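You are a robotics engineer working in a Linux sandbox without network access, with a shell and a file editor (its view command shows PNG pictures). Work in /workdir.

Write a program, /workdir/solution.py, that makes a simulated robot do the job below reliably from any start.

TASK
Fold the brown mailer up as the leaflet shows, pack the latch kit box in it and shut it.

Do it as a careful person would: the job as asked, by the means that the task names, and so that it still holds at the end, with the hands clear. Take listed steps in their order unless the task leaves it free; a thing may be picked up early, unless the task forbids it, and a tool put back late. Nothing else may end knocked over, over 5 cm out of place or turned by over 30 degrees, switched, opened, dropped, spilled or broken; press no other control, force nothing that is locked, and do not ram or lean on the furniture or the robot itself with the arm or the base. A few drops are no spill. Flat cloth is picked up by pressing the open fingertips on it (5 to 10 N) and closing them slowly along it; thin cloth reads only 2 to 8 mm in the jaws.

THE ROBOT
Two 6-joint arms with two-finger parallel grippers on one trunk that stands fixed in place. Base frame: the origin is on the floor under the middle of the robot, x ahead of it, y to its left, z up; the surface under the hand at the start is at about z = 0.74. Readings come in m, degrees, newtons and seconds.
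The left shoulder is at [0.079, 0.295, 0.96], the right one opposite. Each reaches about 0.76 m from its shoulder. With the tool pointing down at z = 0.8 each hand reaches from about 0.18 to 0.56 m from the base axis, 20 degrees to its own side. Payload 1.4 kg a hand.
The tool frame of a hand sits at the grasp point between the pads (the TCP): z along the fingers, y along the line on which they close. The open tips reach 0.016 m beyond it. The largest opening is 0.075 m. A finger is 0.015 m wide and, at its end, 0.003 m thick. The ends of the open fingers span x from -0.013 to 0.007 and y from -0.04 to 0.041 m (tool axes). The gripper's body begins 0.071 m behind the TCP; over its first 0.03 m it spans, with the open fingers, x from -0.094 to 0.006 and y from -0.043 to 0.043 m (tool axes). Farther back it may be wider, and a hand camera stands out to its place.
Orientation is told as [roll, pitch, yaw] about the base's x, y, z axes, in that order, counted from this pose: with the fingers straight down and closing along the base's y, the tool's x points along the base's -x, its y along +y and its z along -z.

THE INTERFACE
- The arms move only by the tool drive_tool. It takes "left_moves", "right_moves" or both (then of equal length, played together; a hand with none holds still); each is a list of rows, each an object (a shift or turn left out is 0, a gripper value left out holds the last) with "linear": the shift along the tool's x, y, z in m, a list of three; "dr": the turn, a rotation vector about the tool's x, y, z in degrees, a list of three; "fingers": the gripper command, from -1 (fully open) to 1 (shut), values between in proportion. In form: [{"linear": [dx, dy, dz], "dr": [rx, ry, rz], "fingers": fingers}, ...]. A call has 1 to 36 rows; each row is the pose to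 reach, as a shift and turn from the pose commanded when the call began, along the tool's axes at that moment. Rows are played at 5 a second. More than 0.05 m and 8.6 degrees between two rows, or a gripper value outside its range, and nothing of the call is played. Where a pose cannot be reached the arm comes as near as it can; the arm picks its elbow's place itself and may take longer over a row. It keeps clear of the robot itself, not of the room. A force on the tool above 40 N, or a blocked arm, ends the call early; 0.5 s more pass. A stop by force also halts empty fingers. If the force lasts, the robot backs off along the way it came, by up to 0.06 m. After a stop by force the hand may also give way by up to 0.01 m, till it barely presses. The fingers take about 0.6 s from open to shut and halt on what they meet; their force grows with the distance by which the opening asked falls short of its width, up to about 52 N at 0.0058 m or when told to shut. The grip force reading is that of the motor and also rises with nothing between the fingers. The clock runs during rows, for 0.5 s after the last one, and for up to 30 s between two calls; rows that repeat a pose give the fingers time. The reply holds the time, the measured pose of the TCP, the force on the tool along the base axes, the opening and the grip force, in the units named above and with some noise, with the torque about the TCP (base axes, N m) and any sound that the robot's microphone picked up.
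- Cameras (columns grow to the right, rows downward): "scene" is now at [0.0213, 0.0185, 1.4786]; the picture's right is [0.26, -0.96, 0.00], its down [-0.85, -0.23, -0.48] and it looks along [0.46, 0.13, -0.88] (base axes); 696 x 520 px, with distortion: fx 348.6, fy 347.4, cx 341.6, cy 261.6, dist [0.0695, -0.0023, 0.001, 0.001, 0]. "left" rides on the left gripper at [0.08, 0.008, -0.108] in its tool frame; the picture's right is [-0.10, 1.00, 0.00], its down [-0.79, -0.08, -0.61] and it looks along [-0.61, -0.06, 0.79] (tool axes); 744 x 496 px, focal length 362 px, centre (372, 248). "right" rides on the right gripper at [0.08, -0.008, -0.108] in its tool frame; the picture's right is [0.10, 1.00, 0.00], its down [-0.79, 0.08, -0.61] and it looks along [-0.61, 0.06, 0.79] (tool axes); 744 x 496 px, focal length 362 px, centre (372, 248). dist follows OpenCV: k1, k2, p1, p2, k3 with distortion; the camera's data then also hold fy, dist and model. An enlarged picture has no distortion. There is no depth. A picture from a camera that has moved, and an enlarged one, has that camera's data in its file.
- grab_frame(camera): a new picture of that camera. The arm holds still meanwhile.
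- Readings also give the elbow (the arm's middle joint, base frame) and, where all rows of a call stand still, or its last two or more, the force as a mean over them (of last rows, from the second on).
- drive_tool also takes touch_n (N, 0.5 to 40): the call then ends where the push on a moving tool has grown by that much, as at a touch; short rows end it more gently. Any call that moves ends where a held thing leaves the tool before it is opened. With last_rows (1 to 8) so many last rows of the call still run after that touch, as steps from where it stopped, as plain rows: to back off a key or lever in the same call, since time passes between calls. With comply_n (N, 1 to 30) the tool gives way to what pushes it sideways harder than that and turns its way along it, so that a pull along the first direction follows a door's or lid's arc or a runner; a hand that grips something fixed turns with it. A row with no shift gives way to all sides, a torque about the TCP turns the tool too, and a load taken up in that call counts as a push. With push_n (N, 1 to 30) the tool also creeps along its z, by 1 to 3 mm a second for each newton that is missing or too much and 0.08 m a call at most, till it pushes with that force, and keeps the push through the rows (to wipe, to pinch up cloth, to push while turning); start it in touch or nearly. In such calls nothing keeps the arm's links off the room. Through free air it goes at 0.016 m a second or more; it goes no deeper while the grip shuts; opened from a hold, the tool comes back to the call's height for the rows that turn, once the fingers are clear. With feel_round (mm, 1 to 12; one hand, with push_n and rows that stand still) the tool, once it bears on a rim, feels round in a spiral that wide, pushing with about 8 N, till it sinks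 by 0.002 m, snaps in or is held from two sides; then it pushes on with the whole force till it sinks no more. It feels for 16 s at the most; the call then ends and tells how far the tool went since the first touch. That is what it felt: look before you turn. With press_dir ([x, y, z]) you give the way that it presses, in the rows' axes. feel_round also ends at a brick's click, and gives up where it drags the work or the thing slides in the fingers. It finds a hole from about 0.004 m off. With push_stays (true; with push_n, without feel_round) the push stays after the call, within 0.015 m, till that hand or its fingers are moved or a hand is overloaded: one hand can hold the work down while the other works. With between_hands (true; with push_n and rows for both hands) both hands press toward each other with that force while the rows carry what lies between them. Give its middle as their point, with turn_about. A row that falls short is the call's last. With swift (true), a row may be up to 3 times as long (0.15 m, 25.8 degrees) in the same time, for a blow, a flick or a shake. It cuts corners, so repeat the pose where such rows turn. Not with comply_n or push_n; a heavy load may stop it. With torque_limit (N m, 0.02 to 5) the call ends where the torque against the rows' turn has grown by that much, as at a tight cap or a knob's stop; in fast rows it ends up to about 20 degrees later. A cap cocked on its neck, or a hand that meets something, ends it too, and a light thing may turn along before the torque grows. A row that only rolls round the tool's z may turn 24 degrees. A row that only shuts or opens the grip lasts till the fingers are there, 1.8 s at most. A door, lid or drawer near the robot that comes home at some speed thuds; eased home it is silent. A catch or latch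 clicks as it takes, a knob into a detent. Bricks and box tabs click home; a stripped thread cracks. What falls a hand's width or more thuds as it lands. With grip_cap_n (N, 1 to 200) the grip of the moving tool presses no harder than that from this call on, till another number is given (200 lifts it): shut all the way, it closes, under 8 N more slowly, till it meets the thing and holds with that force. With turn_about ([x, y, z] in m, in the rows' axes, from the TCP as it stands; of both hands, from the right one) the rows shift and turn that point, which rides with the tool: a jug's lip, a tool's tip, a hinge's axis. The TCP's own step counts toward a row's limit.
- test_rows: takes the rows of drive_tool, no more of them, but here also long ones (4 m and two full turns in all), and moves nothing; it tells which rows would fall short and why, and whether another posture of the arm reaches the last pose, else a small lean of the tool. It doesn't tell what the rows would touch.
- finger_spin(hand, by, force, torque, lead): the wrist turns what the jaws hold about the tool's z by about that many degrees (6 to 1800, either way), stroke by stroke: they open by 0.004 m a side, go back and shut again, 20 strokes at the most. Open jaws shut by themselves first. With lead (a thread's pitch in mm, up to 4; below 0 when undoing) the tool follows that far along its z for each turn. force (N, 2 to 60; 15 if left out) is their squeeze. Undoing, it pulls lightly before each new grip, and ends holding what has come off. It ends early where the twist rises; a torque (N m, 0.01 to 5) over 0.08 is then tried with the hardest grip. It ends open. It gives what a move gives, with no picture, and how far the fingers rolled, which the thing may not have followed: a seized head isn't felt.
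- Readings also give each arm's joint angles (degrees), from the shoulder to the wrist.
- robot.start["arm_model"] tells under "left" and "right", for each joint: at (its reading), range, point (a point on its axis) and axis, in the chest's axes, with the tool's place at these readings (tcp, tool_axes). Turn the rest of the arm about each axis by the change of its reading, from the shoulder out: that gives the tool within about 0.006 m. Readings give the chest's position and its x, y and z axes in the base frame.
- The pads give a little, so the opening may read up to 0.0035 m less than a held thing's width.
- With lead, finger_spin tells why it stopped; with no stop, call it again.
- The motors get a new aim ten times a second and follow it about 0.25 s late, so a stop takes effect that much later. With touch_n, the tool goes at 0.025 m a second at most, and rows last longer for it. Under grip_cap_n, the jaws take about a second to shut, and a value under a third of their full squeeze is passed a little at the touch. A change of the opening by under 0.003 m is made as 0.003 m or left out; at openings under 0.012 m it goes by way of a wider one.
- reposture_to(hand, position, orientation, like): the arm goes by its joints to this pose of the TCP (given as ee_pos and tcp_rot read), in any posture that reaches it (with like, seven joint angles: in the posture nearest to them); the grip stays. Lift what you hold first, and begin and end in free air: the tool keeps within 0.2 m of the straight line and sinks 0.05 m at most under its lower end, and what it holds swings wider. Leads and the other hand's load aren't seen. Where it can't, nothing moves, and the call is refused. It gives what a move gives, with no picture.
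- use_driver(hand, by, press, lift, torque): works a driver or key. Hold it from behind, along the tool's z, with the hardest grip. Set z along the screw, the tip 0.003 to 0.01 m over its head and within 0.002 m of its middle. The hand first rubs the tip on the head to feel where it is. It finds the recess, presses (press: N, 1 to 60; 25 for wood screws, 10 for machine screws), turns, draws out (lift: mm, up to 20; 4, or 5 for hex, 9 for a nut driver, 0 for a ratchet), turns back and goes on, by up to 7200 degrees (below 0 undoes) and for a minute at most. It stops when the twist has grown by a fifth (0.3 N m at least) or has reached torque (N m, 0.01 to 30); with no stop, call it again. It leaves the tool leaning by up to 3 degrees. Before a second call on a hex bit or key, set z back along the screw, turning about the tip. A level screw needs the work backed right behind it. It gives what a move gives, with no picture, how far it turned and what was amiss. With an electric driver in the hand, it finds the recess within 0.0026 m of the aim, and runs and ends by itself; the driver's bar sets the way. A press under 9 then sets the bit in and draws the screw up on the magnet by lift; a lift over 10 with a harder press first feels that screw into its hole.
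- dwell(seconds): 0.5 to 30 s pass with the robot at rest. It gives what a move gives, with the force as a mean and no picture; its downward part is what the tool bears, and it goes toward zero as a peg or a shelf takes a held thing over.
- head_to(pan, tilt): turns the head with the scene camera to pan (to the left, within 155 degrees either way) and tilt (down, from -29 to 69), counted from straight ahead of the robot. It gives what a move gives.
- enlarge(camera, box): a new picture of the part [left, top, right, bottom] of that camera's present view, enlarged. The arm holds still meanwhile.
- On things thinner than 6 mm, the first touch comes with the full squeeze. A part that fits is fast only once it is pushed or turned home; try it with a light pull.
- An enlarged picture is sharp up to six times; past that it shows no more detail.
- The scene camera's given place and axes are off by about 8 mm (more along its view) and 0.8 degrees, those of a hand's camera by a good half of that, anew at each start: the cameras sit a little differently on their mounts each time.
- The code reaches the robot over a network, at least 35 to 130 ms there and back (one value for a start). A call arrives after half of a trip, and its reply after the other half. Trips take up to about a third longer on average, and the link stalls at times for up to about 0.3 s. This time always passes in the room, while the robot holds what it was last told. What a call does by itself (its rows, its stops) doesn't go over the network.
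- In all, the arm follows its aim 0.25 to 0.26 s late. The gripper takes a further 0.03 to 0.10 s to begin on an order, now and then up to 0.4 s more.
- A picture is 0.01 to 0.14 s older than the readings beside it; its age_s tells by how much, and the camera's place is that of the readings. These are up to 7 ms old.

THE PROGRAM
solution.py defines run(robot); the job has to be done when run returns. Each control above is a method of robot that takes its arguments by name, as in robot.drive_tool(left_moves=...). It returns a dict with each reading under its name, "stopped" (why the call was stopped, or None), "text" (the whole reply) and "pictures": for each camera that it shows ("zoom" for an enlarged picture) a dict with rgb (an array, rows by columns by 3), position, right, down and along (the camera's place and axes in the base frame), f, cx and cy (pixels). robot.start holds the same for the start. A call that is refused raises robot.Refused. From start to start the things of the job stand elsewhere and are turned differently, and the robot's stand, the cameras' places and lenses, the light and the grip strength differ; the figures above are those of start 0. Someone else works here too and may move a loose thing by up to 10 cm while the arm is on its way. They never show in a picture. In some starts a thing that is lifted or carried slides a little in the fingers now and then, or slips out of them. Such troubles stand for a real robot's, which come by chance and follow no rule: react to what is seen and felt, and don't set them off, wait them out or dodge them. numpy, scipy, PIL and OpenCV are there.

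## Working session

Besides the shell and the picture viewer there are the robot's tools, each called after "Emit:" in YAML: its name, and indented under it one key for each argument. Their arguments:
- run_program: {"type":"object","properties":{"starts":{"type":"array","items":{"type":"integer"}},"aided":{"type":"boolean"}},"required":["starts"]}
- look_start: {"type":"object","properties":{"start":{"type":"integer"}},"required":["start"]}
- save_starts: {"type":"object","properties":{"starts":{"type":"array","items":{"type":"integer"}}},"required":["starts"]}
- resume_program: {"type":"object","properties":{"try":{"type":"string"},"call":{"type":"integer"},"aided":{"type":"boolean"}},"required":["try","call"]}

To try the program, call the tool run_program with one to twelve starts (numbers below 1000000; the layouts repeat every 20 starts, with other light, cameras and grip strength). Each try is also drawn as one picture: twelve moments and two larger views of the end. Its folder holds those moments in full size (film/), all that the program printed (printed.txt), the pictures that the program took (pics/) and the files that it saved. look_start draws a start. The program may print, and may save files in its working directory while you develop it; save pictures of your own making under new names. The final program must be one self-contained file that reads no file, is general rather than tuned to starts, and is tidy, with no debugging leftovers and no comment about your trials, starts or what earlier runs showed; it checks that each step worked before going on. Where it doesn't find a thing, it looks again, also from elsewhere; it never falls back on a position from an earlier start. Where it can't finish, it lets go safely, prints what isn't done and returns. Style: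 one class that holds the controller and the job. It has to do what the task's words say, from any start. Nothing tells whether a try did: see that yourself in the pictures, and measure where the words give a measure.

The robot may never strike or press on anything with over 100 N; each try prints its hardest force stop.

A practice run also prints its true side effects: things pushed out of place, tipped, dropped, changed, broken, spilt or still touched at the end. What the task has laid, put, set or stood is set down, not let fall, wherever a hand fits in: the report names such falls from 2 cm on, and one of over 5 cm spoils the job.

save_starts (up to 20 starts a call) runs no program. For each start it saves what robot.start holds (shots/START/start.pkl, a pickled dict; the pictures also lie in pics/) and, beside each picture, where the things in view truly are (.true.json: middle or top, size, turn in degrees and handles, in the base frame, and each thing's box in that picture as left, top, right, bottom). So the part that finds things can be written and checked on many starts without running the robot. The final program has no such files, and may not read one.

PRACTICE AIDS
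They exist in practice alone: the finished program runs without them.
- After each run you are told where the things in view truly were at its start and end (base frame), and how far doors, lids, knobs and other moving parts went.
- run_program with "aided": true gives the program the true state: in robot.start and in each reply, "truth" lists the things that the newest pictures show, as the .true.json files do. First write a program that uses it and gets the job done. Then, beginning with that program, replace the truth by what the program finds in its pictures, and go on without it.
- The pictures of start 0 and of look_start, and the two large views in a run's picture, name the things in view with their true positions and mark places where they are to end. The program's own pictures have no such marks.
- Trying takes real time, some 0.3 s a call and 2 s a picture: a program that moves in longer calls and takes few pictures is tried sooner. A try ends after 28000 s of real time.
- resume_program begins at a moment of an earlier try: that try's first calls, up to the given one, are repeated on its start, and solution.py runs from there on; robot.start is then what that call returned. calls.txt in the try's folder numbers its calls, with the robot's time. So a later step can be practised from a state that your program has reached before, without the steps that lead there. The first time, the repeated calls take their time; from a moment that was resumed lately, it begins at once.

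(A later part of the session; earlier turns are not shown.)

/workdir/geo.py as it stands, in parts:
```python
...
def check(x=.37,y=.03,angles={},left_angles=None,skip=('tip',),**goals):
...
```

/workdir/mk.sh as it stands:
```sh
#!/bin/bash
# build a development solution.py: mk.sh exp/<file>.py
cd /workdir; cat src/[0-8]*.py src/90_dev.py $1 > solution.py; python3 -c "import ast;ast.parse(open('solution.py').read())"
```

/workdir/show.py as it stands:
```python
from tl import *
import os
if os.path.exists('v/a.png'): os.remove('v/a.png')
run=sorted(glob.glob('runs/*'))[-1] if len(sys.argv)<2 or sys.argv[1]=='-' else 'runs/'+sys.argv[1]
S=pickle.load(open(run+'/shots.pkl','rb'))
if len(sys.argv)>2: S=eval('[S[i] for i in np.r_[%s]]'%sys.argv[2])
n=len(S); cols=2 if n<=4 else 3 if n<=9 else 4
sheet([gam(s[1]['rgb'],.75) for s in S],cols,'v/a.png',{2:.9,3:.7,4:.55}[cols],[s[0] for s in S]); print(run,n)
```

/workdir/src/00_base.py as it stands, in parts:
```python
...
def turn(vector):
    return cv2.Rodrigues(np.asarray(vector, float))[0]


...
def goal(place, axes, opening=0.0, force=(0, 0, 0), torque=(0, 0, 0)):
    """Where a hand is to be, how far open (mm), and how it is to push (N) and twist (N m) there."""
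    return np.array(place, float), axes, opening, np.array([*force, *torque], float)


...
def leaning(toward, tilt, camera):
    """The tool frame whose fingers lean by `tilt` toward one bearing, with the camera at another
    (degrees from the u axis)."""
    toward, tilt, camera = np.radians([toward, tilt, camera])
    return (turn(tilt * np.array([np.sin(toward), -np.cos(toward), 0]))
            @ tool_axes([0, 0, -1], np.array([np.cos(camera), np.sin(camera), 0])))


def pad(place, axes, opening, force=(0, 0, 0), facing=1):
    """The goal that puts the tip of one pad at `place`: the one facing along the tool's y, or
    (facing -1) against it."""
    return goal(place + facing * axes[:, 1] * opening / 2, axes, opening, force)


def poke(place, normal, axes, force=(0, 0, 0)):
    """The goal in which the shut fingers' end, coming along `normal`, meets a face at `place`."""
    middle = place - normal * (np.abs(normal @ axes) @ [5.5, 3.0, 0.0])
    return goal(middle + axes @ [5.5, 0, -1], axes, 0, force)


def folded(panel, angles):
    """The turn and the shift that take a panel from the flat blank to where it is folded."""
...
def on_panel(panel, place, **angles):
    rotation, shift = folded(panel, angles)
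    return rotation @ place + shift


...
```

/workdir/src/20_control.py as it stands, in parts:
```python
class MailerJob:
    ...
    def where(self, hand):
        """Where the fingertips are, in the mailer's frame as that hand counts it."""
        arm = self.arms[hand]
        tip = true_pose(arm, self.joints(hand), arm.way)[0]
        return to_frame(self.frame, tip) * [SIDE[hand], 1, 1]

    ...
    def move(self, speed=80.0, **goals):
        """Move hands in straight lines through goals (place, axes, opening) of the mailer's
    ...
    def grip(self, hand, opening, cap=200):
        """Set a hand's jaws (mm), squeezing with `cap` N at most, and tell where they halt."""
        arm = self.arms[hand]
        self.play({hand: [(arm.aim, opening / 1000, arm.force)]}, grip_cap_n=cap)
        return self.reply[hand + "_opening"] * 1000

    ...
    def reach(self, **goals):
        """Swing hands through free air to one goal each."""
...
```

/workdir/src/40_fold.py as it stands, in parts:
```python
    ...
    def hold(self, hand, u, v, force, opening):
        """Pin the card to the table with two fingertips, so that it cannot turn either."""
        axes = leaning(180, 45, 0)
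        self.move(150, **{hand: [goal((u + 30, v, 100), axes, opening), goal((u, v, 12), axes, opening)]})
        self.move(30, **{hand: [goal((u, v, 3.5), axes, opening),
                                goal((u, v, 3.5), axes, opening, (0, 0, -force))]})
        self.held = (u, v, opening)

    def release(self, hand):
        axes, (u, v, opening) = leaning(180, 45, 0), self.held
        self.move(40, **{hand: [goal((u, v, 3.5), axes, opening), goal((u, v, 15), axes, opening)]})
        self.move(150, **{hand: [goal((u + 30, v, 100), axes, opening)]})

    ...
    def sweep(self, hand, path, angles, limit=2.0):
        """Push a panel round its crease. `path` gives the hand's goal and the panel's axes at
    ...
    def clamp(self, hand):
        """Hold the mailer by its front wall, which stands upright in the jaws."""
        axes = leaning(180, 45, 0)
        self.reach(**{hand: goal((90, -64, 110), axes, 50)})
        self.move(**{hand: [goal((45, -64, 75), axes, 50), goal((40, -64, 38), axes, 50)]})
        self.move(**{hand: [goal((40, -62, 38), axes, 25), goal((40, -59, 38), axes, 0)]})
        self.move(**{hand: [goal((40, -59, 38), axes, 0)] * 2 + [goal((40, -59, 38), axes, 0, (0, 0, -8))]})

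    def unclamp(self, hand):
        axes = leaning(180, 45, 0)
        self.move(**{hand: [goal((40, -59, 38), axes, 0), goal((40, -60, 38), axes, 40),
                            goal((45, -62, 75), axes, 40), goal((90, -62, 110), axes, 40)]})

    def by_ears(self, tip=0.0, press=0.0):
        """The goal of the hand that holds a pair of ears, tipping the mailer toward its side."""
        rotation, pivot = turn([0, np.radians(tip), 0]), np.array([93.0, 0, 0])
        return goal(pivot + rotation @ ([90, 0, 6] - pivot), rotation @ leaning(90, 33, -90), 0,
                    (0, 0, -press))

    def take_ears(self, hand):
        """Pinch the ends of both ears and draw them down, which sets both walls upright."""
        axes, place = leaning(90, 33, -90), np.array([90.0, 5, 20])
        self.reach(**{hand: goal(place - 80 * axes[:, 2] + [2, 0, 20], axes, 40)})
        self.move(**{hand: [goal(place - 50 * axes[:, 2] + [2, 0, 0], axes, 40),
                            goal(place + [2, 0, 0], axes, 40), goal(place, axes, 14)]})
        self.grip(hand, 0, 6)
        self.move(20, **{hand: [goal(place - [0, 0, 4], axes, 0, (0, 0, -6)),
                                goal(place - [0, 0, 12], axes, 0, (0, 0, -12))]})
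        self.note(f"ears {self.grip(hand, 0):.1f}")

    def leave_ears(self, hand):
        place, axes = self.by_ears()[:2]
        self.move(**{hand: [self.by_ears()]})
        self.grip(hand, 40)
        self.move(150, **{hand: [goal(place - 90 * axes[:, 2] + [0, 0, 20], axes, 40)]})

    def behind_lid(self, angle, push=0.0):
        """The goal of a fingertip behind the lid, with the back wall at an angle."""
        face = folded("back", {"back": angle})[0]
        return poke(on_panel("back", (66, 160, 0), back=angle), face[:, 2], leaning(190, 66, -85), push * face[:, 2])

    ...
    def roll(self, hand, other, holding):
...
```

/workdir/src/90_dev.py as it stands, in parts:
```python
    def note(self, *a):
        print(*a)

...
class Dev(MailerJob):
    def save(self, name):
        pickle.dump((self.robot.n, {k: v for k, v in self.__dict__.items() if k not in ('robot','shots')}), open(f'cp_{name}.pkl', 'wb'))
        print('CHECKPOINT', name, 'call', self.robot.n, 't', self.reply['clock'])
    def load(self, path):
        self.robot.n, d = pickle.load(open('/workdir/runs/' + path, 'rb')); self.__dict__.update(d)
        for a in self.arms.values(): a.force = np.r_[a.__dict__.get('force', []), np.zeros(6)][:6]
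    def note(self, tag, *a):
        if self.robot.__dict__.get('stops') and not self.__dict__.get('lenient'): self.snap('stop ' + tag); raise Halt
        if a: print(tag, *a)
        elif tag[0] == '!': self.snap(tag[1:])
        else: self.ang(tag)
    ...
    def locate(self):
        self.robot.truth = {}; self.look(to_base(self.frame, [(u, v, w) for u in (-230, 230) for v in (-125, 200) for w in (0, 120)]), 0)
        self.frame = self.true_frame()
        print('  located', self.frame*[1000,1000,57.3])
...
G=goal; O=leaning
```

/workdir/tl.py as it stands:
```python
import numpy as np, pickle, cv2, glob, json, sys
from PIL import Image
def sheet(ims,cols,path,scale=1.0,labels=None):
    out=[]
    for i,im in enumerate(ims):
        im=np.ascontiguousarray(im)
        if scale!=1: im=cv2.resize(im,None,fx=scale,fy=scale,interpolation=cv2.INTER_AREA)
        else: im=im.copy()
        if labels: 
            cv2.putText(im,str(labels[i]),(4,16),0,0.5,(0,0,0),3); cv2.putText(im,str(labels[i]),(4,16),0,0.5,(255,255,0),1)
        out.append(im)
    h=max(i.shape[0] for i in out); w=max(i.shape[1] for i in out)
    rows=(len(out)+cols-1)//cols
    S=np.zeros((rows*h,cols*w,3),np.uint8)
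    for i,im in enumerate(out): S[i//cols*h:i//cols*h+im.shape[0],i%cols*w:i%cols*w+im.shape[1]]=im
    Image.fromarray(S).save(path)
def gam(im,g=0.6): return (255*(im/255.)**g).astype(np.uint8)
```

Emit:
resume_program:
  try: "044_start0"
  call: 197
  aided: true

```text
start 0: the program ran to its end; ended at 491 s after 75 calls; force stops 0; side effects: spares mailer is still touched; spares mailer right front ear is still touched; spares mailer right back ear is still touched; spares mailer right side is still touched; picture: runs/060_start0/film.png
truly, at the start (base frame, m): brown mailer middle [0.375, 0.164, 0.741], turned -127.0 degrees; latch kit box middle [0.454, -0.119, 0.754], turned -2.0 degrees; brown mailer inside top [0.379, 0.162, 0.743], turned -127.0 degrees; brown mailer front wall middle [0.303, 0.218, 0.741], turned to 0.0 degrees (shut 90.0, open 0.0); brown mailer left front ear middle [0.373, 0.311, 0.741], turned to -0.0 degrees (shut 90.0, open 0.0); brown mailer left outer wall middle [0.45, 0.264, 0.741], turned to -0.0 degrees (shut 90.0, open 0.0); brown mailer right front ear middle [0.234, 0.124, 0.741], turned to -0.0 degrees (shut 90.0, open 0.0); brown mailer right outer wall middle [0.301, 0.064, 0.741], turned to -0.0 degrees (shut 90.0, open 0.0); brown mailer back wall middle [0.448, 0.11, 0.741], turned to -0.0 degrees (shut 90.0, open 0.0); brown mailer left wall top middle [0.471, 0.292, 0.741], turned to 0.0 degrees (shut 90.0, open 0.0); brown mailer left back ear middle [0.516, 0.204, 0.741], turned to 0.0 degrees (shut 90.0, open 0.0); brown mailer right wall top middle [0.28, 0.036, 0.741], turned to 0.0 degrees (shut 90.0, open 0.0); brown mailer left inner wall middle [0.491, 0.32, 0.741], turned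 to 0.0 degrees (shut 90.0, open 0.0); brown mailer right back ear middle [0.378, 0.018, 0.741], turned to 0.0 degrees (shut 90.0, open 0.0); brown mailer right inner wall middle [0.259, 0.008, 0.741], turned to 0.0 degrees (shut 90.0, open 0.0); brown mailer lid middle [0.519, 0.057, 0.741], turned to -0.0 degrees (shut 90.0, open 0.0)
truly, at the end (base frame, m): brown mailer middle [0.397, 0.024, 0.741], turned -92.0 degrees; latch kit box middle [0.551, -0.227, 0.754], turned 61.0 degrees; brown mailer inside top [0.401, 0.024, 0.743], turned -92.0 degrees; brown mailer right outer wall middle [0.393, -0.101, 0.742], turned to 0.0 degrees (shut 90.0, open 0.0); brown mailer right front ear middle [0.357, -0.068, 0.775], turned to 82.0 degrees (shut 90.0, open 0.0); brown mailer right back ear middle [0.429, -0.071, 0.773], turned to 82.2 degrees (shut 90.0, open 0.0); brown mailer right wall top middle [0.392, -0.136, 0.742], turned to -0.4 degrees (shut 90.0, open 0.0); brown mailer right inner wall middle [0.391, -0.17, 0.742], turned to 0.6 degrees (shut 90.0, open 0.0); brown mailer front wall middle [0.334, 0.026, 0.772], turned to 82.9 degrees (shut 90.0, open 0.0); brown mailer back wall middle [0.458, 0.022, 0.773], turned to 86.6 degrees (shut 90.0, open 0.0); brown mailer right lid wing middle [0.459, -0.083, 0.862], turned to 0.1 degrees (shut 90.0, open 0.0); brown mailer lid middle [0.462, 0.022, 0.862], turned to 0.5 degrees (shut 90.0, open 0.0); brown mailer left front ear middle [0.363, 0.116, 0.775], turned to 86.6 degrees (shut 90.0, open 0.0); brown mailer left back ear middle [0.434, 0.115, 0.773], turned to 85.0 degrees (shut 90.0, open 0.0); brown mailer left outer wall middle [0.401, 0.149, 0.742], turned to 0.1 degrees (shut 90.0, open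 0.0); brown mailer tuck flap middle [0.467, 0.022, 0.947], turned to 0.2 degrees (shut 90.0, open 0.0)
truly, parts that move: brown mailer front wall turns from 90 (shut) to 0 (open) degrees: 0 at the start, 0 to 90.9 on the way, 82.9 at the end; brown mailer left front ear turns from 90 (shut) to 0 (open) degrees: -0 at the start, -0.8 to 145 on the way, 86.6 at the end; brown mailer left outer wall turns from 90 (shut) to 0 (open) degrees: -0 at the start, -0 to 0.4 on the way, 0.1 at the end; brown mailer right front ear turns from 90 (shut) to 0 (open) degrees: -0 at the start, -0.8 to 142.1 on the way, 82 at the end; brown mailer right outer wall turns from 90 (shut) to 0 (open) degrees: -0 at the start, -0 to 0.3 on the way, 0 at the end; brown mailer back wall turns from 90 (shut) to 0 (open) degrees: -0 at the start, -0 to 87 on the way, 86.6 at the end; brown mailer left wall top turns from 90 (shut) to 0 (open) degrees: 0 at the start, 0 to 0.2 on the way, 0.1 at the end; brown mailer left back ear turns from 90 (shut) to 0 (open) degrees: 0 at the start, -1.2 to 143 on the way, 85 at the end
  located [397.4  28.5 -90.8]
[carried] B=77 F=90 wL=21 | -2 0 y-0.1 | l:43 -59 35 F(-1 2 5)
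[144 [ 0.7 -1.6  0.7]] B=68 eLB=-1.1 eRB=138 | -2 -0 y-0.2 | r:58 33 27 F(1 -1 2)
[back_ear] B=68 F=89 eRB=138 | -2 -0 y-0.1 |
[144 [ 0.4  1.7 -0.4]] eRB=82 eRF=141 | -2 -0 y0.0 | r:61 -36 22 F(0 3 -2)
[front_ear] B=68 F=89 eRB=82 eRF=142 | -2 -1 y-0.1 |
  located [396.6  30.5 -90.9]
[two] eRF=85 wL=21 | 0 0 y-0.0 |
[ears 2.6] B=87 F=83 eRF=82 | -0 -1 y-0.6 | r:98 -7 1 F(1 -2 15)
[taken] B=87 F=83 eRB=82 eRF=82 | -0 -1 y-0.8 |
[144 [ 0.8 -0.7  0.4]] eLB=143 | -1 -3 y-0.1 | l:58 28 20 F(0 0 -1) r:96 -8 2 F(-2 1 6)
[back_ear] B=87 F=83 eLB=143 eRB=82 eRF=82 wL=21 | -1 -3 y-0.3 |
[144 [ 0.7  0.1 -1.1]] eLB=85 eLF=145 | 0 -1 y-1.2 | l:61 -37 21 F(1 2 -1)
[front_ear] B=87 F=83 eLB=85 eLF=145 eRB=82 eRF=82 | 0 -1 y-1.1 |
[four] B=87 F=83 eLB=85 eLF=87 eRB=82 eRF=82 | 0 -1 y-1.1 |
CHECKPOINT ears call 272 t 490.3
```

```bash
cd /workdir; python3 - <<'E'
s=open('src/40_fold.py').read()
a=s.index('    def by_ears('); b=s.index('    def behind_lid(')
s=s[:a]+'''    def by_ears(self, tip=0.0, press=0.0):
        """The goal of the hand that holds a pair of ears, tipping the mailer toward its side."""
        rotation, pivot = turn([0, np.radians(tip), 0]), np.array([93.0, 0, 0])
        return goal(pivot + rotation @ (self.held - pivot), rotation @ leaning(90, 40, -90), 0,
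                    (0, 0, -press))

    def take_ears(self, hand):
        """Pinch the ends of both ears and draw them down, which sets both walls upright."""
        axes, place = leaning(90, 40, -90), np.array([91.0, 10, 17])
        self.reach(**{hand: goal(place - 80 * axes[:, 2] + [2, 0, 20], axes, 40)})
        self.move(**{hand: [goal(place - 50 * axes[:, 2] + [2, 0, 0], axes, 40),
                            goal(place + [2, 0, 0], axes, 40), goal(place, axes, 14)]})
        self.note("in")
        self.grip(hand, 0, 8)
        self.move(20, **{hand: [goal(place - [0, 0, 4], axes, 0, (0, 0, -6)),
                                goal(place - [0, 0, 12], axes, 0, (0, 0, -12))]})
        self.note(f"ears {self.grip(hand, 0):.1f}")
        self.held = self.where(hand)

    def leave_ears(self, hand):
        place, axes = self.by_ears()[:2]
        self.move(**{hand: [self.by_ears()]})
        self.grip(hand, 40)
        self.move(150, **{hand: [goal(place - 90 * axes[:, 2] + [0, 0, 20], axes, 40)]})

'''+s[b:]
open('src/40_fold.py','w').write(s)
E
cat > exp/r1.py <<'E'
def experiment(j):
    j.load('060_start0/cp_ears.pkl'); j.verbose=1
    j.held=j.where('right'); j.leave_ears('right'); j.locate(); j.take_ears('right'); j.note('!taken')
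    j.roll('left','right',j.by_ears)
    j.save('rolled')
E
./mk.sh exp/r1.py
```

```text
(no output)
```

Emit:
resume_program:
  try: "060_start0"
  call: 272
  aided: true

```text
start 0: the program ran to its end; ended at 528 s after 32 calls; force stops 0; side effects: spares mailer right front ear is still touched; spares mailer right back ear is still touched; spares mailer left inner is still touched; picture: runs/061_start0/film.png
truly, at the start (base frame, m): brown mailer middle [0.375, 0.164, 0.741], turned -127.0 degrees; latch kit box middle [0.454, -0.119, 0.754], turned -2.0 degrees; brown mailer inside top [0.379, 0.162, 0.743], turned -127.0 degrees; brown mailer front wall middle [0.303, 0.218, 0.741], turned to 0.0 degrees (shut 90.0, open 0.0); brown mailer left front ear middle [0.373, 0.311, 0.741], turned to -0.0 degrees (shut 90.0, open 0.0); brown mailer left outer wall middle [0.45, 0.264, 0.741], turned to -0.0 degrees (shut 90.0, open 0.0); brown mailer right front ear middle [0.234, 0.124, 0.741], turned to -0.0 degrees (shut 90.0, open 0.0); brown mailer right outer wall middle [0.301, 0.064, 0.741], turned to -0.0 degrees (shut 90.0, open 0.0); brown mailer back wall middle [0.448, 0.11, 0.741], turned to -0.0 degrees (shut 90.0, open 0.0); brown mailer left wall top middle [0.471, 0.292, 0.741], turned to 0.0 degrees (shut 90.0, open 0.0); brown mailer left back ear middle [0.516, 0.204, 0.741], turned to 0.0 degrees (shut 90.0, open 0.0); brown mailer right wall top middle [0.28, 0.036, 0.741], turned to 0.0 degrees (shut 90.0, open 0.0); brown mailer left inner wall middle [0.491, 0.32, 0.741], turned to 0.0 degrees (shut 90.0, open 0.0); brown mailer right back ear middle [0.378, 0.018, 0.741], turned to 0.0 degrees (shut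 90.0, open 0.0); brown mailer right inner wall middle [0.259, 0.008, 0.741], turned to 0.0 degrees (shut 90.0, open 0.0); brown mailer lid middle [0.519, 0.057, 0.741], turned to -0.0 degrees (shut 90.0, open 0.0)
truly, at the end (base frame, m): brown mailer middle [0.399, 0.005, 0.741], turned -91.0 degrees; latch kit box middle [0.551, -0.227, 0.754], turned 61.0 degrees; brown mailer inside top [0.403, 0.005, 0.743], turned -91.0 degrees; brown mailer right front ear middle [0.36, -0.083, 0.775], turned to 92.5 degrees (shut 90.0, open 0.0); brown mailer right outer wall middle [0.397, -0.12, 0.742], turned to 0.4 degrees (shut 90.0, open 0.0); brown mailer left inner wall middle [0.401, 0.098, 0.842], turned to 3.0 degrees (shut 90.0, open 0.0); brown mailer left wall top middle [0.401, 0.101, 0.808], turned to 3.4 degrees (shut 90.0, open 0.0); brown mailer right wall top middle [0.396, -0.155, 0.742], turned to -0.3 degrees (shut 90.0, open 0.0); brown mailer left lid wing middle [0.434, 0.089, 0.862], turned to 84.0 degrees (shut 90.0, open 0.0); brown mailer left front ear middle [0.364, 0.096, 0.775], turned to 89.1 degrees (shut 90.0, open 0.0); brown mailer left outer wall middle [0.401, 0.1, 0.773], turned to 88.0 degrees (shut 90.0, open 0.0); brown mailer back wall middle [0.457, 0.004, 0.773], turned to 92.3 degrees (shut 90.0, open 0.0); brown mailer right inner wall middle [0.396, -0.189, 0.742], turned to 0.5 degrees (shut 90.0, open 0.0); brown mailer front wall middle [0.336, 0.007, 0.772], turned to 81.6 degrees (shut 90.0, open 0.0); brown mailer right lid wing middle [0.453, -0.101, 0.863], turned to 0.1 degrees (shut 90.0, open 0.0); brown mailer left back ear middle [0.433, 0.095, 0.771], turned to 89.5 degrees (shut 90.0, open 0.0)
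truly, parts that move: brown mailer front wall turns from 90 (shut) to 0 (open) degrees: 0 at the start, 0 to 90.9 on the way, 81.6 at the end; brown mailer left front ear turns from 90 (shut) to 0 (open) degrees: -0 at the start, -0.8 to 145 on the way, 89.1 at the end; brown mailer left outer wall turns from 90 (shut) to 0 (open) degrees: -0 at the start, -0 to 90.4 on the way, 88 at the end; brown mailer right front ear turns from 90 (shut) to 0 (open) degrees: -0 at the start, -0.8 to 142.1 on the way, 92.5 at the end; brown mailer right outer wall turns from 90 (shut) to 0 (open) degrees: -0 at the start, -0 to 7 on the way, 0.4 at the end; brown mailer back wall turns from 90 (shut) to 0 (open) degrees: -0 at the start, -0 to 92.3 on the way, 92.3 at the end; brown mailer left wall top turns from 90 (shut) to 0 (open) degrees: 0 at the start, 0 to 9.4 on the way, 3.4 at the end; brown mailer left back ear turns from 90 (shut) to 0 (open) degrees: 0 at the start, -1.2 to 143 on the way, 89.5 at the end
  located [388.6  33.3 -89.3]
[in] B=80 | 0 0 y0.1 | r:93 11 17 F(1 -1 1)
[ears 2.3] B=92 eRB=88 eRF=87 | 0 5 y-2.8 | r:93 2 2 F(0 -1 15)
[taken] B=92 F=82 eLB=85 eLF=86 eRB=88 eRF=87 | 0 5 y-2.8 |
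[tipped] B=92 F=82 eLF=86 eRB=88 eRF=87 oR=7.0 | 3 5 y-2.9 UP11 t7 | l:245 -8 8 F(-1 -1 1) r:92 5 6 F(1 0 1)
[under] B=92 F=82 eLB=85 eLF=86 eRB=88 eRF=87 iL=7.4 oL=12 oR=1.8 tL=8.2 | 1 5 y-2.9 UP2 t1 | l:203 -7 40 F(2 1 -2) r:91 3 3 F(2 -1 10)
[55 [-0.6  0.7  1. ]] oL=38 tL=9.4 | 1 6 y-3.2 UP2 t1 | l:171 -6 85 F(2 0 -1)
[85 [ 2.9 -0.5  9. ]] eLB=89 iL=4.8 oL=65 tL=6.1 wL=23 | 2 6 y-3.3 UP2 t1 | l:128 -5 107 F(4 1 1)
[110 [ 7.7 -2.5  7.5]] eLF=89 iL=-0.1 oL=87 tL=1.1 wL=74 | 8 8 y-3.4 UP1 t1 | l:98 -2 104 F(3 -2 0) r:98 5 3 F(1 -0 10)
[120 [ 6.2 -1.3  6.3]] eLB=90 iL=2.0 oL=90 tL=4.4 wL=90 | 8 8 y-3.4 | l:94 -2 101 F(7 -2 1)
[135 [11.4 -4.  11.5]] eLF=90 | 11 9 y-3.9 | l:100 2 93 F(8 -2 6) r:101 5 3 F(3 -1 11)
[150 [16.5 -6.7 11.4]] iL=0.4 oR=0.7 tL=5.8 | 14 9 y-4.0 | l:105 5 84 F(11 -1 9)
[165 [21.6 -5.3  8.7]] eRB=89 eRF=89 iL=1.8 wL=92 | 17 9 y-3.6 | l:104 3 76 F(13 -2 10) r:105 6 3 F(4 -0 11)
[180 [25.8 -6.3  5.6]] iL=4.9 oL=88 | 19 9 y-3.2 | l:105 4 69 F(14 -2 14)
[200 [ 30.1  -9.4 -10.9]] iL=2.1 oL=90 tL=4.5 | 20 9 y-3.1 | l:110 6 50 F(10 1 8) r:109 7 3 F(7 -2 15)
[220 [ 20.2  -2.4 -23.6]]  | 21 9 y-2.9 | l:111 -2 36 F(8 1 4)
[245 [  5.    5.8 -29.3]] iL=0.4 tL=2.9 wL=86 | 21 9 y-2.9 | l:113 -11 28 F(4 -1 1) r:109 7 3 F(6 -2 12)
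[270 [ -4.5   6.2 -19. ]] eRB=91 eRF=91 iL=2.5 wL=90 | 21 9 y-2.7 | l:109 -11 30 F(6 -3 4)
[squeezed 0.0] B=92 F=82 eLB=90 eLF=90 eRB=91 eRF=92 iL=2.2 oL=90 tL=4.1 wL=90 | 21 9 y-2.7 |
[rolled] B=92 F=82 eLF=89 eRB=92 eRF=92 iL=3.0 oL=88 tL=3.4 wL=84 | 22 9 y-2.0 | l:102 -27 101 F(2 1 -1)
CHECKPOINT rolled call 304 t 527.6
```

```bash
cd /workdir; for r in 037 038 044; do echo == $r; grep -E "^\[(1[0-9][0-9]|over|front|back)" runs/${r}_start0/printed.txt | cut -c1-170; done; grep -l "oL=1[34]\|oR=1[34]" runs/*/printed.txt; python3 show.py 061_start0 0,2,3
```

```text
== 037
[105 [ 0.4  1.4 -0.1]] F=97 | 8 5 1 y2 t0 | r:65 -27 56 F(2 -3 0)
[120 [ 1.3  2.4 -0.6]] F=114 | 8 5 1 y2 t0 | r:64 -14 52 F(3 -3 2)
[130 [ 2.1  2.6 -1.2]] F=126 | 8 5 1 y2 t0 | r:63 -5 47 F(2 -4 3)
[138 [2.  2.8 0. ]] F=134 | 8 5 1 y2 t0 | r:63 -1 42 F(1 -3 4)
[138 [2.1 2.6 0.1]] F=134 | 8 5 1 y2 t0 |
[over] F=135 | 8 5 1 y2 t0 |
[front] F=80 | 8 5 1 y2 t0 | r:66 -65 112 F(1 0 -1)
== 038
[105 [-0.1  0.5  0.1]] F=103 | 6 2 1 y0 t0 | r:65 -28 55 F(1 -4 2)
[120 [-0.   0.6 -1.3]] F=121 | 6 2 1 y0 t0 | r:65 -14 50 F(2 -4 3)
[130 [ 0.1  0.3 -0.3]] F=130 | 6 2 1 y0 t0 | r:65 -7 45 F(1 -2 4)
[138 [ 0.1 -0.3  2.1]] F=135 | 6 2 1 y0 t0 | r:65 -4 42 F(1 -3 5)
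[144 [ 0.1 -1.1  4.3]] F=138 eLF=-6.1 eRF=-6.1 | 6 2 1 y0 t0 |
[over] F=139 eLF=-8.0 eRF=-8.0 | 6 2 1 y1 t0 |
[front] F=82 | 7 2 2 y1 t0 | l:72 34 102 F(-0 0 -2) r:66 -65 111 F(-0 -0 -1)
== 044
[105 [-2.2  1.2 -4.9]] B=109 F=82 lid=5.3 oR=1.9 wL=21 | 2 -0 y-0.5 UP4 t2 | l:75 14 129 F(0 0 -1)
[120 [-0.9 -0.2 -0.8]] B=109 F=82 lid=5.3 wL=21 | 1 -1 y-0.5 | l:73 -15 118 F(1 1 1)
[130 [-0.9  0.2  1.2]] B=109 F=82 lid=5.3 wL=21 | 1 -2 y-0.4 | l:73 -33 106 F(-0 2 1)
[138 [-0.8  0.9  0.3]] B=109 F=82 lid=9.7 wL=21 | 1 -2 y-0.4 | l:73 -47 91 F(2 1 2)
[144 [-0.9  2.   1.9]] B=109 F=82 eLB=-3.8 eRB=-3.9 lid=15 wL=21 | 1 -2 y-0.4 | l:73 -54 81 F(1 3 2)
[over] F=82 eLB=-7.6 eRB=-7.6 lid=13 wL=21 | 1 -1 y-0.2 |
[back] wL=21 | 0 -0 y-0.1 | l:170 100 140 F(-1 -1 0) r:194 -3 99 F(-1 -1 -3)
runs/017_start12/printed.txt
runs/018_start12/printed.txt
runs/019_start12/printed.txt
runs/061_start0 3
```

View /workdir/v/a.png

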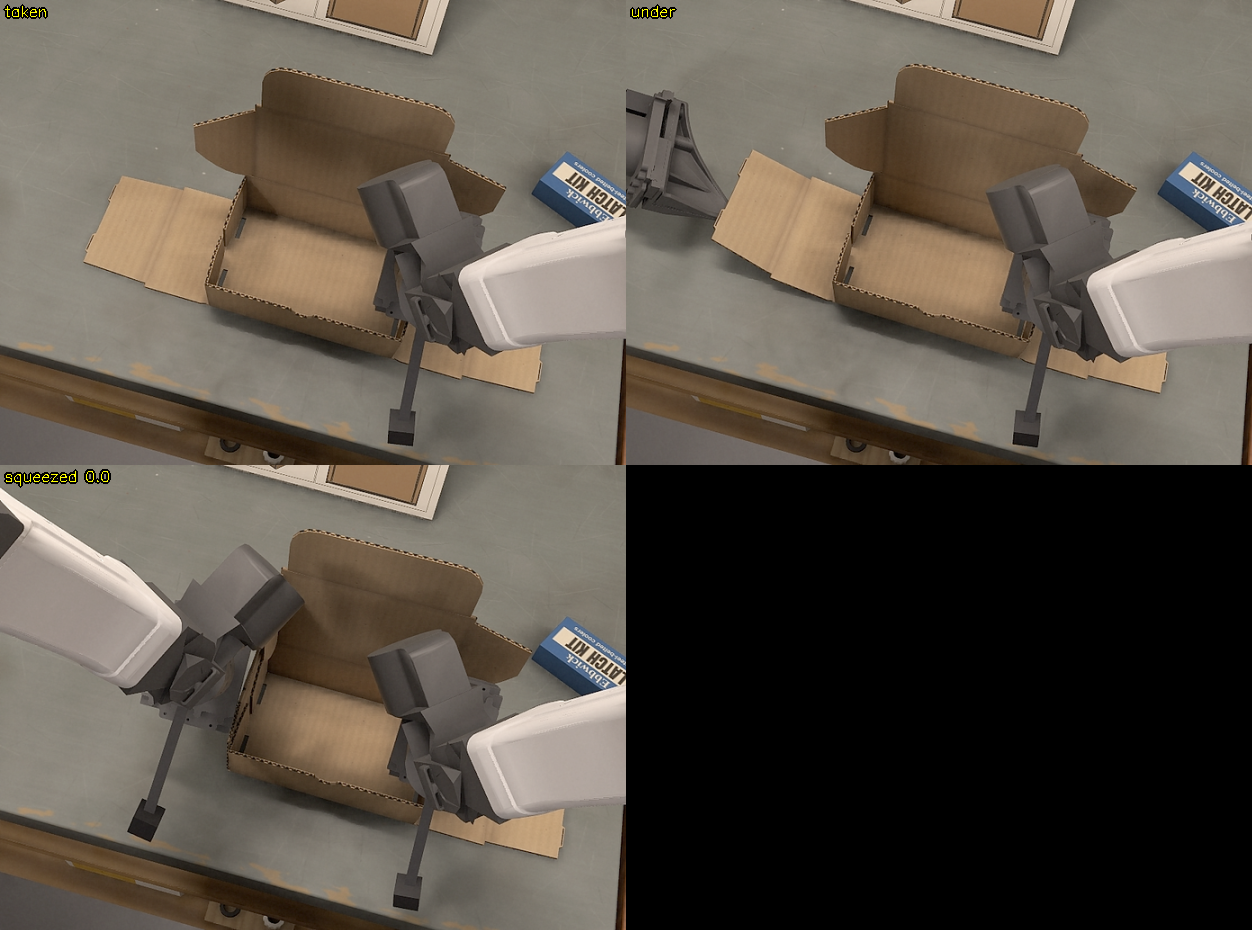

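```bash
cd /workdir; for r in 017 018 019; do echo == $r; cut -c1-60 runs/${r}_start12/printed.txt | tail -32; done; cat exp/s7.py
```

```text
== 017
goto right [ 30.  16. 123.   6.  55. -42.] miss 0.0
goto left [ 1. 36. 86. 59. 78. -7.] miss 0.0
[push]  | -9 -4 1 y1 t0 | l:-204 -2 5 F(-3 -0 2) r:76 -5 -1 
[lift15] iL=2.2 oL=3.8 tL=2.5 | -9 -4 1 y1 t0 | l:-202 -3 18
[half] iL=2.2 oL=2.9 tL=2.5 | -9 -4 1 y1 t0 | l:-201 -2 17 F
[off] iL=1.3 oL=0.8 tL=1.3 | -9 -4 1 y1 t0 | l:-216 -1 10 F(
[push] iL=1.3 oL=0.7 tL=1.3 | -9 -4 1 y1 t0 | l:-203 -1 5 F(
[lift25] iL=5.4 oL=7.4 tL=5.9 | -9 -4 1 y1 t0 | l:-199 -2 28
[half] iL=5.4 oL=4.1 tL=5.6 | -9 -4 1 y1 t0 | l:-199 -1 21 F
[off] iL=1.3 oL=0.7 tL=1.2 | -9 -4 1 y1 t0 | l:-216 0 10 F(1
[push] iL=1.3 oL=0.6 tL=1.2 | -9 -4 1 y1 t0 | l:-202 -1 5 F(
[lift40] iL=12 oL=7.4 tL=13 | -9 -4 1 y-0 t0 | l:-192 -2 41 
[half] iL=8.9 oL=2.9 tL=9.0 | -9 -4 1 y-0 t0 | l:-196 -2 25 
[off] iL=1.3 oL=0.7 tL=1.2 | -9 -4 1 y-0 t0 | l:-215 -0 10 F
[push] iL=1.3 oL=0.6 tL=1.2 | -9 -4 1 y-0 t0 | l:-202 -1 5 F
[lift60] iL=-0.7 tL=3.1 | -9 -4 1 y-0 t0 | l:-202 -1 59 F(0 
[half] iL=-0.7 tL=3.1 | -9 -4 1 y-0 t0 | l:-170 -2 35 F(0 -0
[off] iL=-0.9 tL=2.8 | -9 -4 1 y-0 t0 | l:-213 -1 10 F(1 -2 
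[under] oL=0.8 tL=4.4 | -9 -4 1 y-0 t0 | l:-206 3 19 F(-4 1 
[up45] iL=10 oL=8.2 tL=15 | -9 -4 1 y-0 t0 | l:-191 -0 56 F(
[up75] iL=7.2 oL=35 tL=12 | -9 -4 1 y-0 t0 | l:-157 -1 83 F(
[off] iL=1.3 oL=14 tL=5.3 | -9 -4 1 y-0 t0 | l:-238 0 46 F(1
CHECKPOINT side call 78 t 133.6
== 018
[push] iL=1.3 oL=13 tL=5.3 | -9 -4 1 y-0 t0 | l:-124 -86 5 F
[half] eLF=8.2 iL=1.3 oL=13 tL=5.3 | -9 -4 1 y-0 t0 | l:-123
[lift20] eLF=19 iL=1.3 oL=13 tL=5.3 | -9 -4 1 y-0 t0 | l:-12
[off] eLF=2.7 iL=1.3 oL=13 tL=5.3 | -9 -4 1 y-0 t0 | l:-141 
[push] eLF=2.7 iL=1.3 oL=13 tL=5.3 | -9 -4 1 y-0 t0 | l:-124
[half] eLF=16 iL=1.3 oL=13 tL=5.3 | -9 -4 1 y-0 t0 | l:-121 
[lift30] eLF=4.3 iL=1.3 oL=13 tL=5.3 | -9 -4 1 y1 t0 | l:-13
[off] eLF=4.3 iL=1.3 oL=13 tL=5.3 | -9 -4 1 y1 t0 | l:-140 -
[push] eLF=4.3 iL=1.3 oL=13 tL=5.3 | -9 -4 1 y-0 t0 | l:-123
[half] eLB=21 eLF=4.3 iL=1.3 oL=13 tL=5.3 | -9 -4 1 y-0 t0 |
[lift40] eLB=5.6 eLF=4.3 iL=1.3 oL=13 tL=5.3 | -9 -4 1 y-0 t
[off] eLB=5.6 iL=1.2 oL=13 tL=5.2 | -9 -4 1 y-0 t0 | l:-140 
[30] eLB=5.6 eLF=4.3 iL=11 oL=32 tL=16 | -9 -4 1 y-0 t0 | l:
[to50] eLB=5.6 eLF=4.3 iL=6.4 oL=44 tL=11 | -9 -4 1 y-0 t0 |
[back50] eLB=5.6 eLF=4.3 iL=14 oL=25 tL=20 | -9 -4 1 y-0 t0 
[to70] eLB=5.6 eLF=4.3 iL=-2.6 oL=59 tL=2.2 | -9 -4 1 y-0 t0
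[back70] eLB=5.6 eLF=4.3 iL=14 oL=25 tL=20 | -9 -3 1 y-0 t0 
[to90] eLB=5.6 eLF=4.3 iL=-1.1 oL=84 tL=4.7 | -9 -3 1 y-0 t0
[back90] eLB=5.6 eLF=4.3 iL=1.5 oL=48 tL=7.6 | -9 -3 1 y-0 t
[to110] eLB=5.6 eLF=4.3 iL=1.4 oL=103 tL=7.2 | -9 -3 1 y-0 t
[back110] eLB=5.6 eLF=4.3 iL=1.3 oL=55 tL=7.1 | -9 -3 1 y-0 
[to130] eLB=5.5 eLF=4.3 iL=1.3 oL=124 tL=7.2 | -9 -3 1 y-0 t
[back130] eLB=5.5 eLF=4.3 iL=1.3 oL=70 tL=7.2 | -9 -3 1 y-0 
[dwell] eLB=5.5 eLF=4.3 iL=1.3 oL=69 tL=7.2 | -9 -3 1 y-0 t0
[dwell] eLB=5.5 eLF=4.3 iL=1.3 oL=68 tL=7.1 | -9 -3 1 y-0 t0
== 019
[30] iL=7.9 oL=33 tL=14 | -9 -4 1 y-0 t0 | l:-156 -1 34 F(-2
[to70] iL=2.1 oL=69 tL=6.3 | -9 -4 1 y-0 t0 | l:-114 -2 45 F
[   back70 0] iL=2.4 oL=31 tL=6.7 | -9 -4 1 y-0 t0 | l:-188 
[to90] iL=2.1 oL=92 tL=6.4 | -9 -4 1 y-0 t0 | l:-95 -2 49 F(
[   back90 0] iL=2.2 oL=43 tL=6.6 | -9 -4 1 y-0 t0 | l:-189 
[to90] iL=2.1 oL=92 tL=6.4 | -9 -4 1 y-0 t0 | l:-95 -2 49 F(
[   back90 0] iL=2.2 oL=45 tL=6.6 | -9 -4 1 y-0 t0 | l:-189 
[to90] iL=2.0 oL=92 tL=6.3 | -9 -4 1 y-0 t0 | l:-95 -3 49 F(
[   back90 30] iL=2.0 oL=52 tL=6.3 | -9 -4 1 y-0 t0 | l:-189
[to110] iL=1.9 oL=112 tL=6.2 | -9 -4 1 y-0 t0 | l:-78 -3 47 
[   back110 0] iL=1.9 oL=56 tL=6.2 | -9 -4 1 y-0 t0 | l:-189
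[to130] iL=1.9 oL=129 tL=6.2 | -9 -4 1 y-0 t0 | l:-65 -3 40 
[   back130 0] iL=1.9 oL=64 tL=6.2 | -9 -4 1 y-0 t0 | l:-189
[to130] iL=1.9 oL=129 tL=6.2 | -9 -4 1 y-0 t0 | l:-65 -3 40 
[   back130 30] iL=1.9 oL=77 tL=6.1 | -9 -4 1 y-0 t0 | l:-18
[to150] iL=1.9 oL=141 tL=6.1 | -9 -4 1 y-0 t0 | l:-58 -4 33 
[   back150 0] iL=1.9 oL=80 tL=6.1 | -9 -4 1 y-0 t0 | l:-189
[to170] iL=1.9 oL=142 tL=6.1 | -9 -4 1 y-0 t0 | l:-56 -3 32 
[   back170 0] iL=1.9 oL=82 tL=6.1 | -9 -4 1 y-0 t0 | l:-189
[to170] iL=1.9 oL=142 tL=6.1 | -9 -4 1 y-0 t0 | l:-55 -3 32 
[   back170 10] iL=1.9 oL=84 tL=6.1 | -8 -4 1 y-0 t0 | l:-18
[dwell] iL=1.8 oL=84 tL=6.1 | -8 -4 1 y-0 t0 | l:-191 1 40 F
[dwell] iL=1.8 oL=84 tL=6.1 | -8 -4 1 y-0 t0 | l:-191 1 40 F
[dwell] iL=1.8 oL=84 tL=6.0 | -9 -4 1 y-0 t0 | l:-191 1 39 F
def experiment(j):
    j.load('017_start12/cp_side.pkl')
    L=O(0,50,-90)
    def pt(a):
        t=np.radians(a); return (-93.2-48*np.cos(t)-4*np.sin(t),0,1.4+48*np.sin(t)-4*np.cos(t))
    def g(a):
        t=np.radians(a); return G(pt(a),L,0,(2.5*np.sin(t),0,2.5*np.cos(t)))
    OFF=[G((-150,0,60),L),G((-200,0,60),L)]
    j.move(speed=100,left=[G((-250,0,10),L),G((-200,0,12),L),G((-150,0,35),L)]); j.ang('30')
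    for a,wait in ((70,0),(90,0),(90,0),(90,30),(110,0),(130,0),(130,30),(150,0),(170,0),(170,10)):
        j.move(speed=60,left=[G((-170,0,40),L)]+[g(b) for b in range(50,a+1,10)]); j.ang(f'to{a}')
        if wait: j.reply=j.robot.dwell(seconds=wait)
        j.move(speed=60,left=[G(pt(b),L) for b in range(a-10,49,-10)]+[G((-190,0,40),L)]); j.ang(f'   back{a} {wait}')
    for k in range(3):
        j.reply=j.robot.dwell(seconds=30); j.ang('dwell')
```

```bash
cd /workdir; cat > exp/f1.py <<'E'
def experiment(j):
    j.load('038_start0/cp_front.pkl'); j.verbose=1
    hand,other='right','left'
    axes = turn([np.radians(12), 0, 0]) @ leaning(180, 15, 0)
    def at(angle, push=1.0):
        slope = np.radians(max(78, angle))
        face = folded("front", {"front": angle})[0]
        place = (on_panel("front", (65, -121.8, 0), front=angle) + 12 * np.array([0, np.cos(slope), -np.sin(slope)]))
        force = push * face @ [0, 0, np.interp(angle,(80,135,150),(0,3.5,6))]
        return pad(place, axes, 40, force, facing=-1), face
    j.locate()
    j.hold(other, 40, 34, 17, 36)
    j.move(right=[G(at(70)[0][0]+[0,-5,50],axes,40),at(70,0)[0]])
    j.sweep(hand, at, [70,100,125,138,146,152,158,162])
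    j.reply=j.robot.dwell(seconds=15); j.note('!over')
    j.move(60, **{hand: [at(b, max(b - 95,0) / 65)[0] for b in range(150, 74, -15)]})
    j.note('back75')
    j.move(**{hand: [goal(at(70)[0][0] + [0, -5, 60], axes, 40)]})
    j.release(other); j.note('!front')
    j.save('front')
    j.reply=j.robot.dwell(seconds=30); j.note('later')
    j.clamp('right'); j.note('clamp'); j.unclamp('right'); j.note('off')
E
./mk.sh exp/f1.py
```

```text
(no output)
```

Emit:
resume_program:
  try: "038_start0"
  call: 148
  aided: true

```text
start 0: the program ran to its end; ended at 318 s after 24 calls; force stops 0; side effects: none; picture: runs/062_start0/film.png
truly, at the start (base frame, m): brown mailer middle [0.375, 0.164, 0.741], turned -127.0 degrees; latch kit box middle [0.454, -0.119, 0.754], turned -2.0 degrees; brown mailer inside top [0.379, 0.162, 0.743], turned -127.0 degrees; brown mailer front wall middle [0.303, 0.218, 0.741], turned to 0.0 degrees (shut 90.0, open 0.0); brown mailer left front ear middle [0.373, 0.311, 0.741], turned to -0.0 degrees (shut 90.0, open 0.0); brown mailer left outer wall middle [0.45, 0.264, 0.741], turned to -0.0 degrees (shut 90.0, open 0.0); brown mailer right front ear middle [0.234, 0.124, 0.741], turned to -0.0 degrees (shut 90.0, open 0.0); brown mailer right outer wall middle [0.301, 0.064, 0.741], turned to -0.0 degrees (shut 90.0, open 0.0); brown mailer back wall middle [0.448, 0.11, 0.741], turned to -0.0 degrees (shut 90.0, open 0.0); brown mailer left wall top middle [0.471, 0.292, 0.741], turned to 0.0 degrees (shut 90.0, open 0.0); brown mailer left back ear middle [0.516, 0.204, 0.741], turned to 0.0 degrees (shut 90.0, open 0.0); brown mailer right wall top middle [0.28, 0.036, 0.741], turned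 to 0.0 degrees (shut 90.0, open 0.0); brown mailer left inner wall middle [0.491, 0.32, 0.741], turned to 0.0 degrees (shut 90.0, open 0.0); brown mailer right back ear middle [0.378, 0.018, 0.741], turned to 0.0 degrees (shut 90.0, open 0.0); brown mailer right inner wall middle [0.259, 0.008, 0.741], turned to 0.0 degrees (shut 90.0, open 0.0); brown mailer lid middle [0.519, 0.057, 0.741], turned to -0.0 degrees (shut 90.0, open 0.0)
truly, at the end (base frame, m): brown mailer middle [0.362, 0.03, 0.742], turned -92.0 degrees; latch kit box middle [0.551, -0.234, 0.754], turned 60.0 degrees; brown mailer inside top [0.366, 0.03, 0.743], turned -92.0 degrees; brown mailer right front ear middle [0.284, -0.079, 0.772], turned to -38.1 degrees (shut 90.0, open 0.0); brown mailer left outer wall middle [0.365, 0.155, 0.742], turned to 0.0 degrees (shut 90.0, open 0.0); brown mailer left back ear middle [0.454, 0.143, 0.742], turned to 0.1 degrees (shut 90.0, open 0.0); brown mailer front wall middle [0.303, 0.031, 0.773], turned to 91.0 degrees (shut 90.0, open 0.0); brown mailer right outer wall middle [0.358, -0.095, 0.742], turned to 0.0 degrees (shut 90.0, open 0.0); brown mailer left front ear middle [0.29, 0.142, 0.772], turned to -38.1 degrees (shut 90.0, open 0.0); brown mailer left wall top middle [0.366, 0.189, 0.742], turned to 0.3 degrees (shut 90.0, open 0.0); brown mailer right wall top middle [0.357, -0.13, 0.742], turned to 0.4 degrees (shut 90.0, open 0.0); brown mailer back wall middle [0.452, 0.027, 0.742], turned to -0.0 degrees (shut 90.0, open 0.0); brown mailer right inner wall middle [0.356, -0.164, 0.742], turned to -0.0 degrees (shut 90.0, open 0.0); brown mailer left inner wall middle [0.367, 0.224, 0.742], turned to -0.0 degrees (shut 90.0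, open 0.0); brown mailer left lid wing middle [0.545, 0.13, 0.742], turned to 0.1 degrees (shut 90.0, open 0.0); brown mailer right back ear middle [0.448, -0.089, 0.742], turned to 0.0 degrees (shut 90.0, open 0.0)
truly, parts that move: brown mailer front wall turns from 90 (shut) to 0 (open) degrees: 0 at the start, 0 to 158 on the way, 91 at the end; brown mailer left front ear turns from 90 (shut) to 0 (open) degrees: -0 at the start, -68.4 to -0 on the way, -38.1 at the end; brown mailer left outer wall turns from 90 (shut) to 0 (open) degrees: -0 at the start, -0 to 0.1 on the way, 0 at the end; brown mailer right front ear turns from 90 (shut) to 0 (open) degrees: -0 at the start, -68.4 to -0 on the way, -38.1 at the end; brown mailer right outer wall turns from 90 (shut) to 0 (open) degrees: -0 at the start, -0 to -0 on the way, 0 at the end; brown mailer back wall turns from 90 (shut) to 0 (open) degrees: -0 at the start, -0 to -0 on the way, -0 at the end; brown mailer left wall top turns from 90 (shut) to 0 (open) degrees: 0 at the start, 0 to 0.3 on the way, 0.3 at the end; brown mailer left back ear turns from 90 (shut) to 0 (open) degrees: 0 at the start, 0 to 0.1 on the way, 0.1 at the end
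  located [361.2  35.6 -91.7]
[100 [-1.  -0.5  0.9]] F=99 | -0 0 y-0.0 | l:44 30 -0 F(0 1 18) r:66 -33 55 F(1 -2 1)
[125 [-1.7 -0.2 -2. ]] F=128 | -0 0 y-0.0 | r:67 -10 47 F(1 -4 0)
[138 [-2.2 -0.8  1.3]] F=136 eLF=-2.6 eRF=-2.6 | 0 0 y-0.0 | r:67 -4 41 F(2 -3 5)
[146 [-2.1 -1.3  4.4]] F=140 eLF=-10 eRF=-10 | 0 0 y-0.0 | r:67 -2 38 F(2 -4 7)
[152 [-2.1 -1.9  6.4]] F=143 eLF=-17 eRF=-17 | 0 0 y0.0 |
[158 [-2.  -2.8  8.8]] F=146 eLF=-24 eRF=-24 | 0 0 y-0.0 | r:67 1 33 F(4 -6 14)
[162 [-2.1 -3.1  9.9]] F=148 eLF=-32 eRF=-32 | 0 0 y0.0 |
[over] F=158 eLF=-68 eRF=-68 | 0 0 y-0.0 | r:67 6 25 F(1 -3 8)
[back75] F=94 eLF=-38 eRF=-38 | -0 0 y-0.0 | r:68 -56 52 F(-0 0 -0)
[front] F=94 eLF=-38 eRF=-38 | 0 0 y-0.0 | l:70 33 97 F(-0 0 -1) r:66 -63 111 F(-0 -0 -1)
CHECKPOINT front call 166 t 278.0
[later]  | 0 0 y-0.0 |
[clamp] F=91 | -0 -1 y-0.1 | r:42 -62 36 F(2 -2 8)
[off]  | -0 -1 y-0.1 | l:70 36 100 F(-1 0 -1) r:91 -64 107 F(-1 1 -2)
```

```bash
cd /workdir; cat > o.py <<'E'
from geo import *
cl=G((40,-59,38),O(180,45,0))
for B in (10,30,60,90,105,115,125):
    A=dict(front=90,back=B,lid=6)
    face=folded('lid',A)[0]
    ax=O(172,np.interp(B,(10,60),(62,70)),-95)
    g=poke(on_panel('lid',(120,200,0),**A),face[:,2],ax)
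    print(B,check(.36,.03,A,left=g,right=cl))
print('lid clamp')
for B in (55,70,87):
  for tilt in (45,60,70):
    A=dict(front=88,back=B,front_ear=85,back_ear=85)
    R=turn([np.radians(B-90),0,0])
    for x in (.36,.40):
        g=G(on_panel('lid',(62,200,1.4),**A),R@O(180,tilt,0),0)
        print(B,tilt,x,check(x,.03,A,right=g,skip=('tip','finger')))
E
OMP_NUM_THREADS=1 python3 o.py
```

```text
10 l [-2 74 52 41 28 11] z 40:body rob 60:- card 12:finger/Lwing | r [ 39  22 134  -9  57 -41] z 59:camera rob 60:- card 0:finger/Rfront | hands 150:-
30 l [-2 64 64 38 25 11] z 79:body rob 60:- card 9:finger/Lwing | r [ 39  22 134  -9  57 -41] z 59:camera rob 60:- card 0:finger/Rfront | hands 150:-
60 l [-3 48 86 31 20 11] z 120:body rob 60:- card 8:finger/Lwing | r [ 39  22 134  -9  57 -41] z 59:camera rob 60:- card 0:finger/Rfront | hands 150:-
90 l [ -4  34 108  26  20   9] z 137:body rob 60:- card 8:finger/Lwing | r [ 39  22 134  -9  57 -41] z 59:camera rob 60:- card 0:finger/Rfront | hands 150:-
105 l [ -4  29 118  22  20   8] z 132:body rob 60:- card 10:finger/Lwing | r [ 39  22 134  -9  57 -41] z 59:camera rob 60:- card 0:finger/Rfront | hands 150:-
115 l [ -4  26 125  18  20   8] z 123:body rob 60:- card 11:finger/Lwing | r [ 39  22 134  -9  57 -41] z 59:camera rob 60:- card 0:finger/Rfront | hands 150:-
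125 l [ -5  26 130  14  20   7] z 110:body rob 60:- card 12:finger/Lwing | r [ 39  22 134  -9  57 -41] z 59:camera rob 60:- card 0:finger/Rfront | hands 150:-
lid clamp
55 45 0.36 r [ 17  76  16  86  34 -54] MISS16 z 119:camera rob 60:- card 33:body/Rtuck | 
55 45 0.4 r [ 16  82   4  81  36 -45] MISS25 z 118:camera rob 60:- card 39:body/Rtuck | 
55 60 0.36 r [ 15  79  15  86  24 -54] MISS2 z 95:camera rob 60:- card 36:body/Rwing | 
55 60 0.4 r [ 14  85   5  86  24 -60] MISS29 z 79:camera rob 60:- card 20:body/Rwing | 
55 70 0.36 r [ 13  66  46  63  16 -49] z 75:camera rob 60:- card 27:body/Rwing | 
55 70 0.4 r [ 12  87   4  85  16 -51] MISS22 z 72:camera rob 60:- card 17:body/Rwing | 
70 45 0.36 r [ 21  56  46  74  41 -60] z 151:camera rob 60:- card 27:body/Rtuck | 
70 45 0.4 r [ 19  73  14  86  41 -59] MISS3 z 150:camera rob 60:- card 29:body/Rtuck | 
70 60 0.36 r [ 17  48  70  51  28 -55] z 114:camera rob 60:- card 37:body/Rwing | 
70 60 0.4 r [ 15  60  46  65  28 -58] z 115:camera rob 60:- card 38:body/Rwing | 
70 70 0.36 r [ 15  44  83  31  20 -47] z 90:camera rob 60:- card 27:body/Rwing | 
70 70 0.4 r [ 13  53  65  43  19 -50] z 91:camera rob 60:- card 28:body/Rwing | 
87 45 0.36 r [ 25  28  92  38  49 -56] z 165:camera rob 60:- card 26:body/Rtuck | 
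87 45 0.4 r [ 23  37  78  45  48 -59] z 166:camera rob 60:- card 26:body/Rtuck | 
87 60 0.36 r [ 20  26 104  20  34 -53] z 127:camera rob 60:- card 36:body/Rwing | 
87 60 0.4 r [ 18  34  91  28  34 -56] z 128:camera rob 60:- card 37:body/Rwing | 
87 70 0.36 r [ 17  26 112   3  25 -47] z 102:camera rob 60:- card 25:body/Rwing | 
87 70 0.4 r [ 16  34  99  11  24 -50] z 102:camera rob 60:- card 26:body/Rwing | 
```

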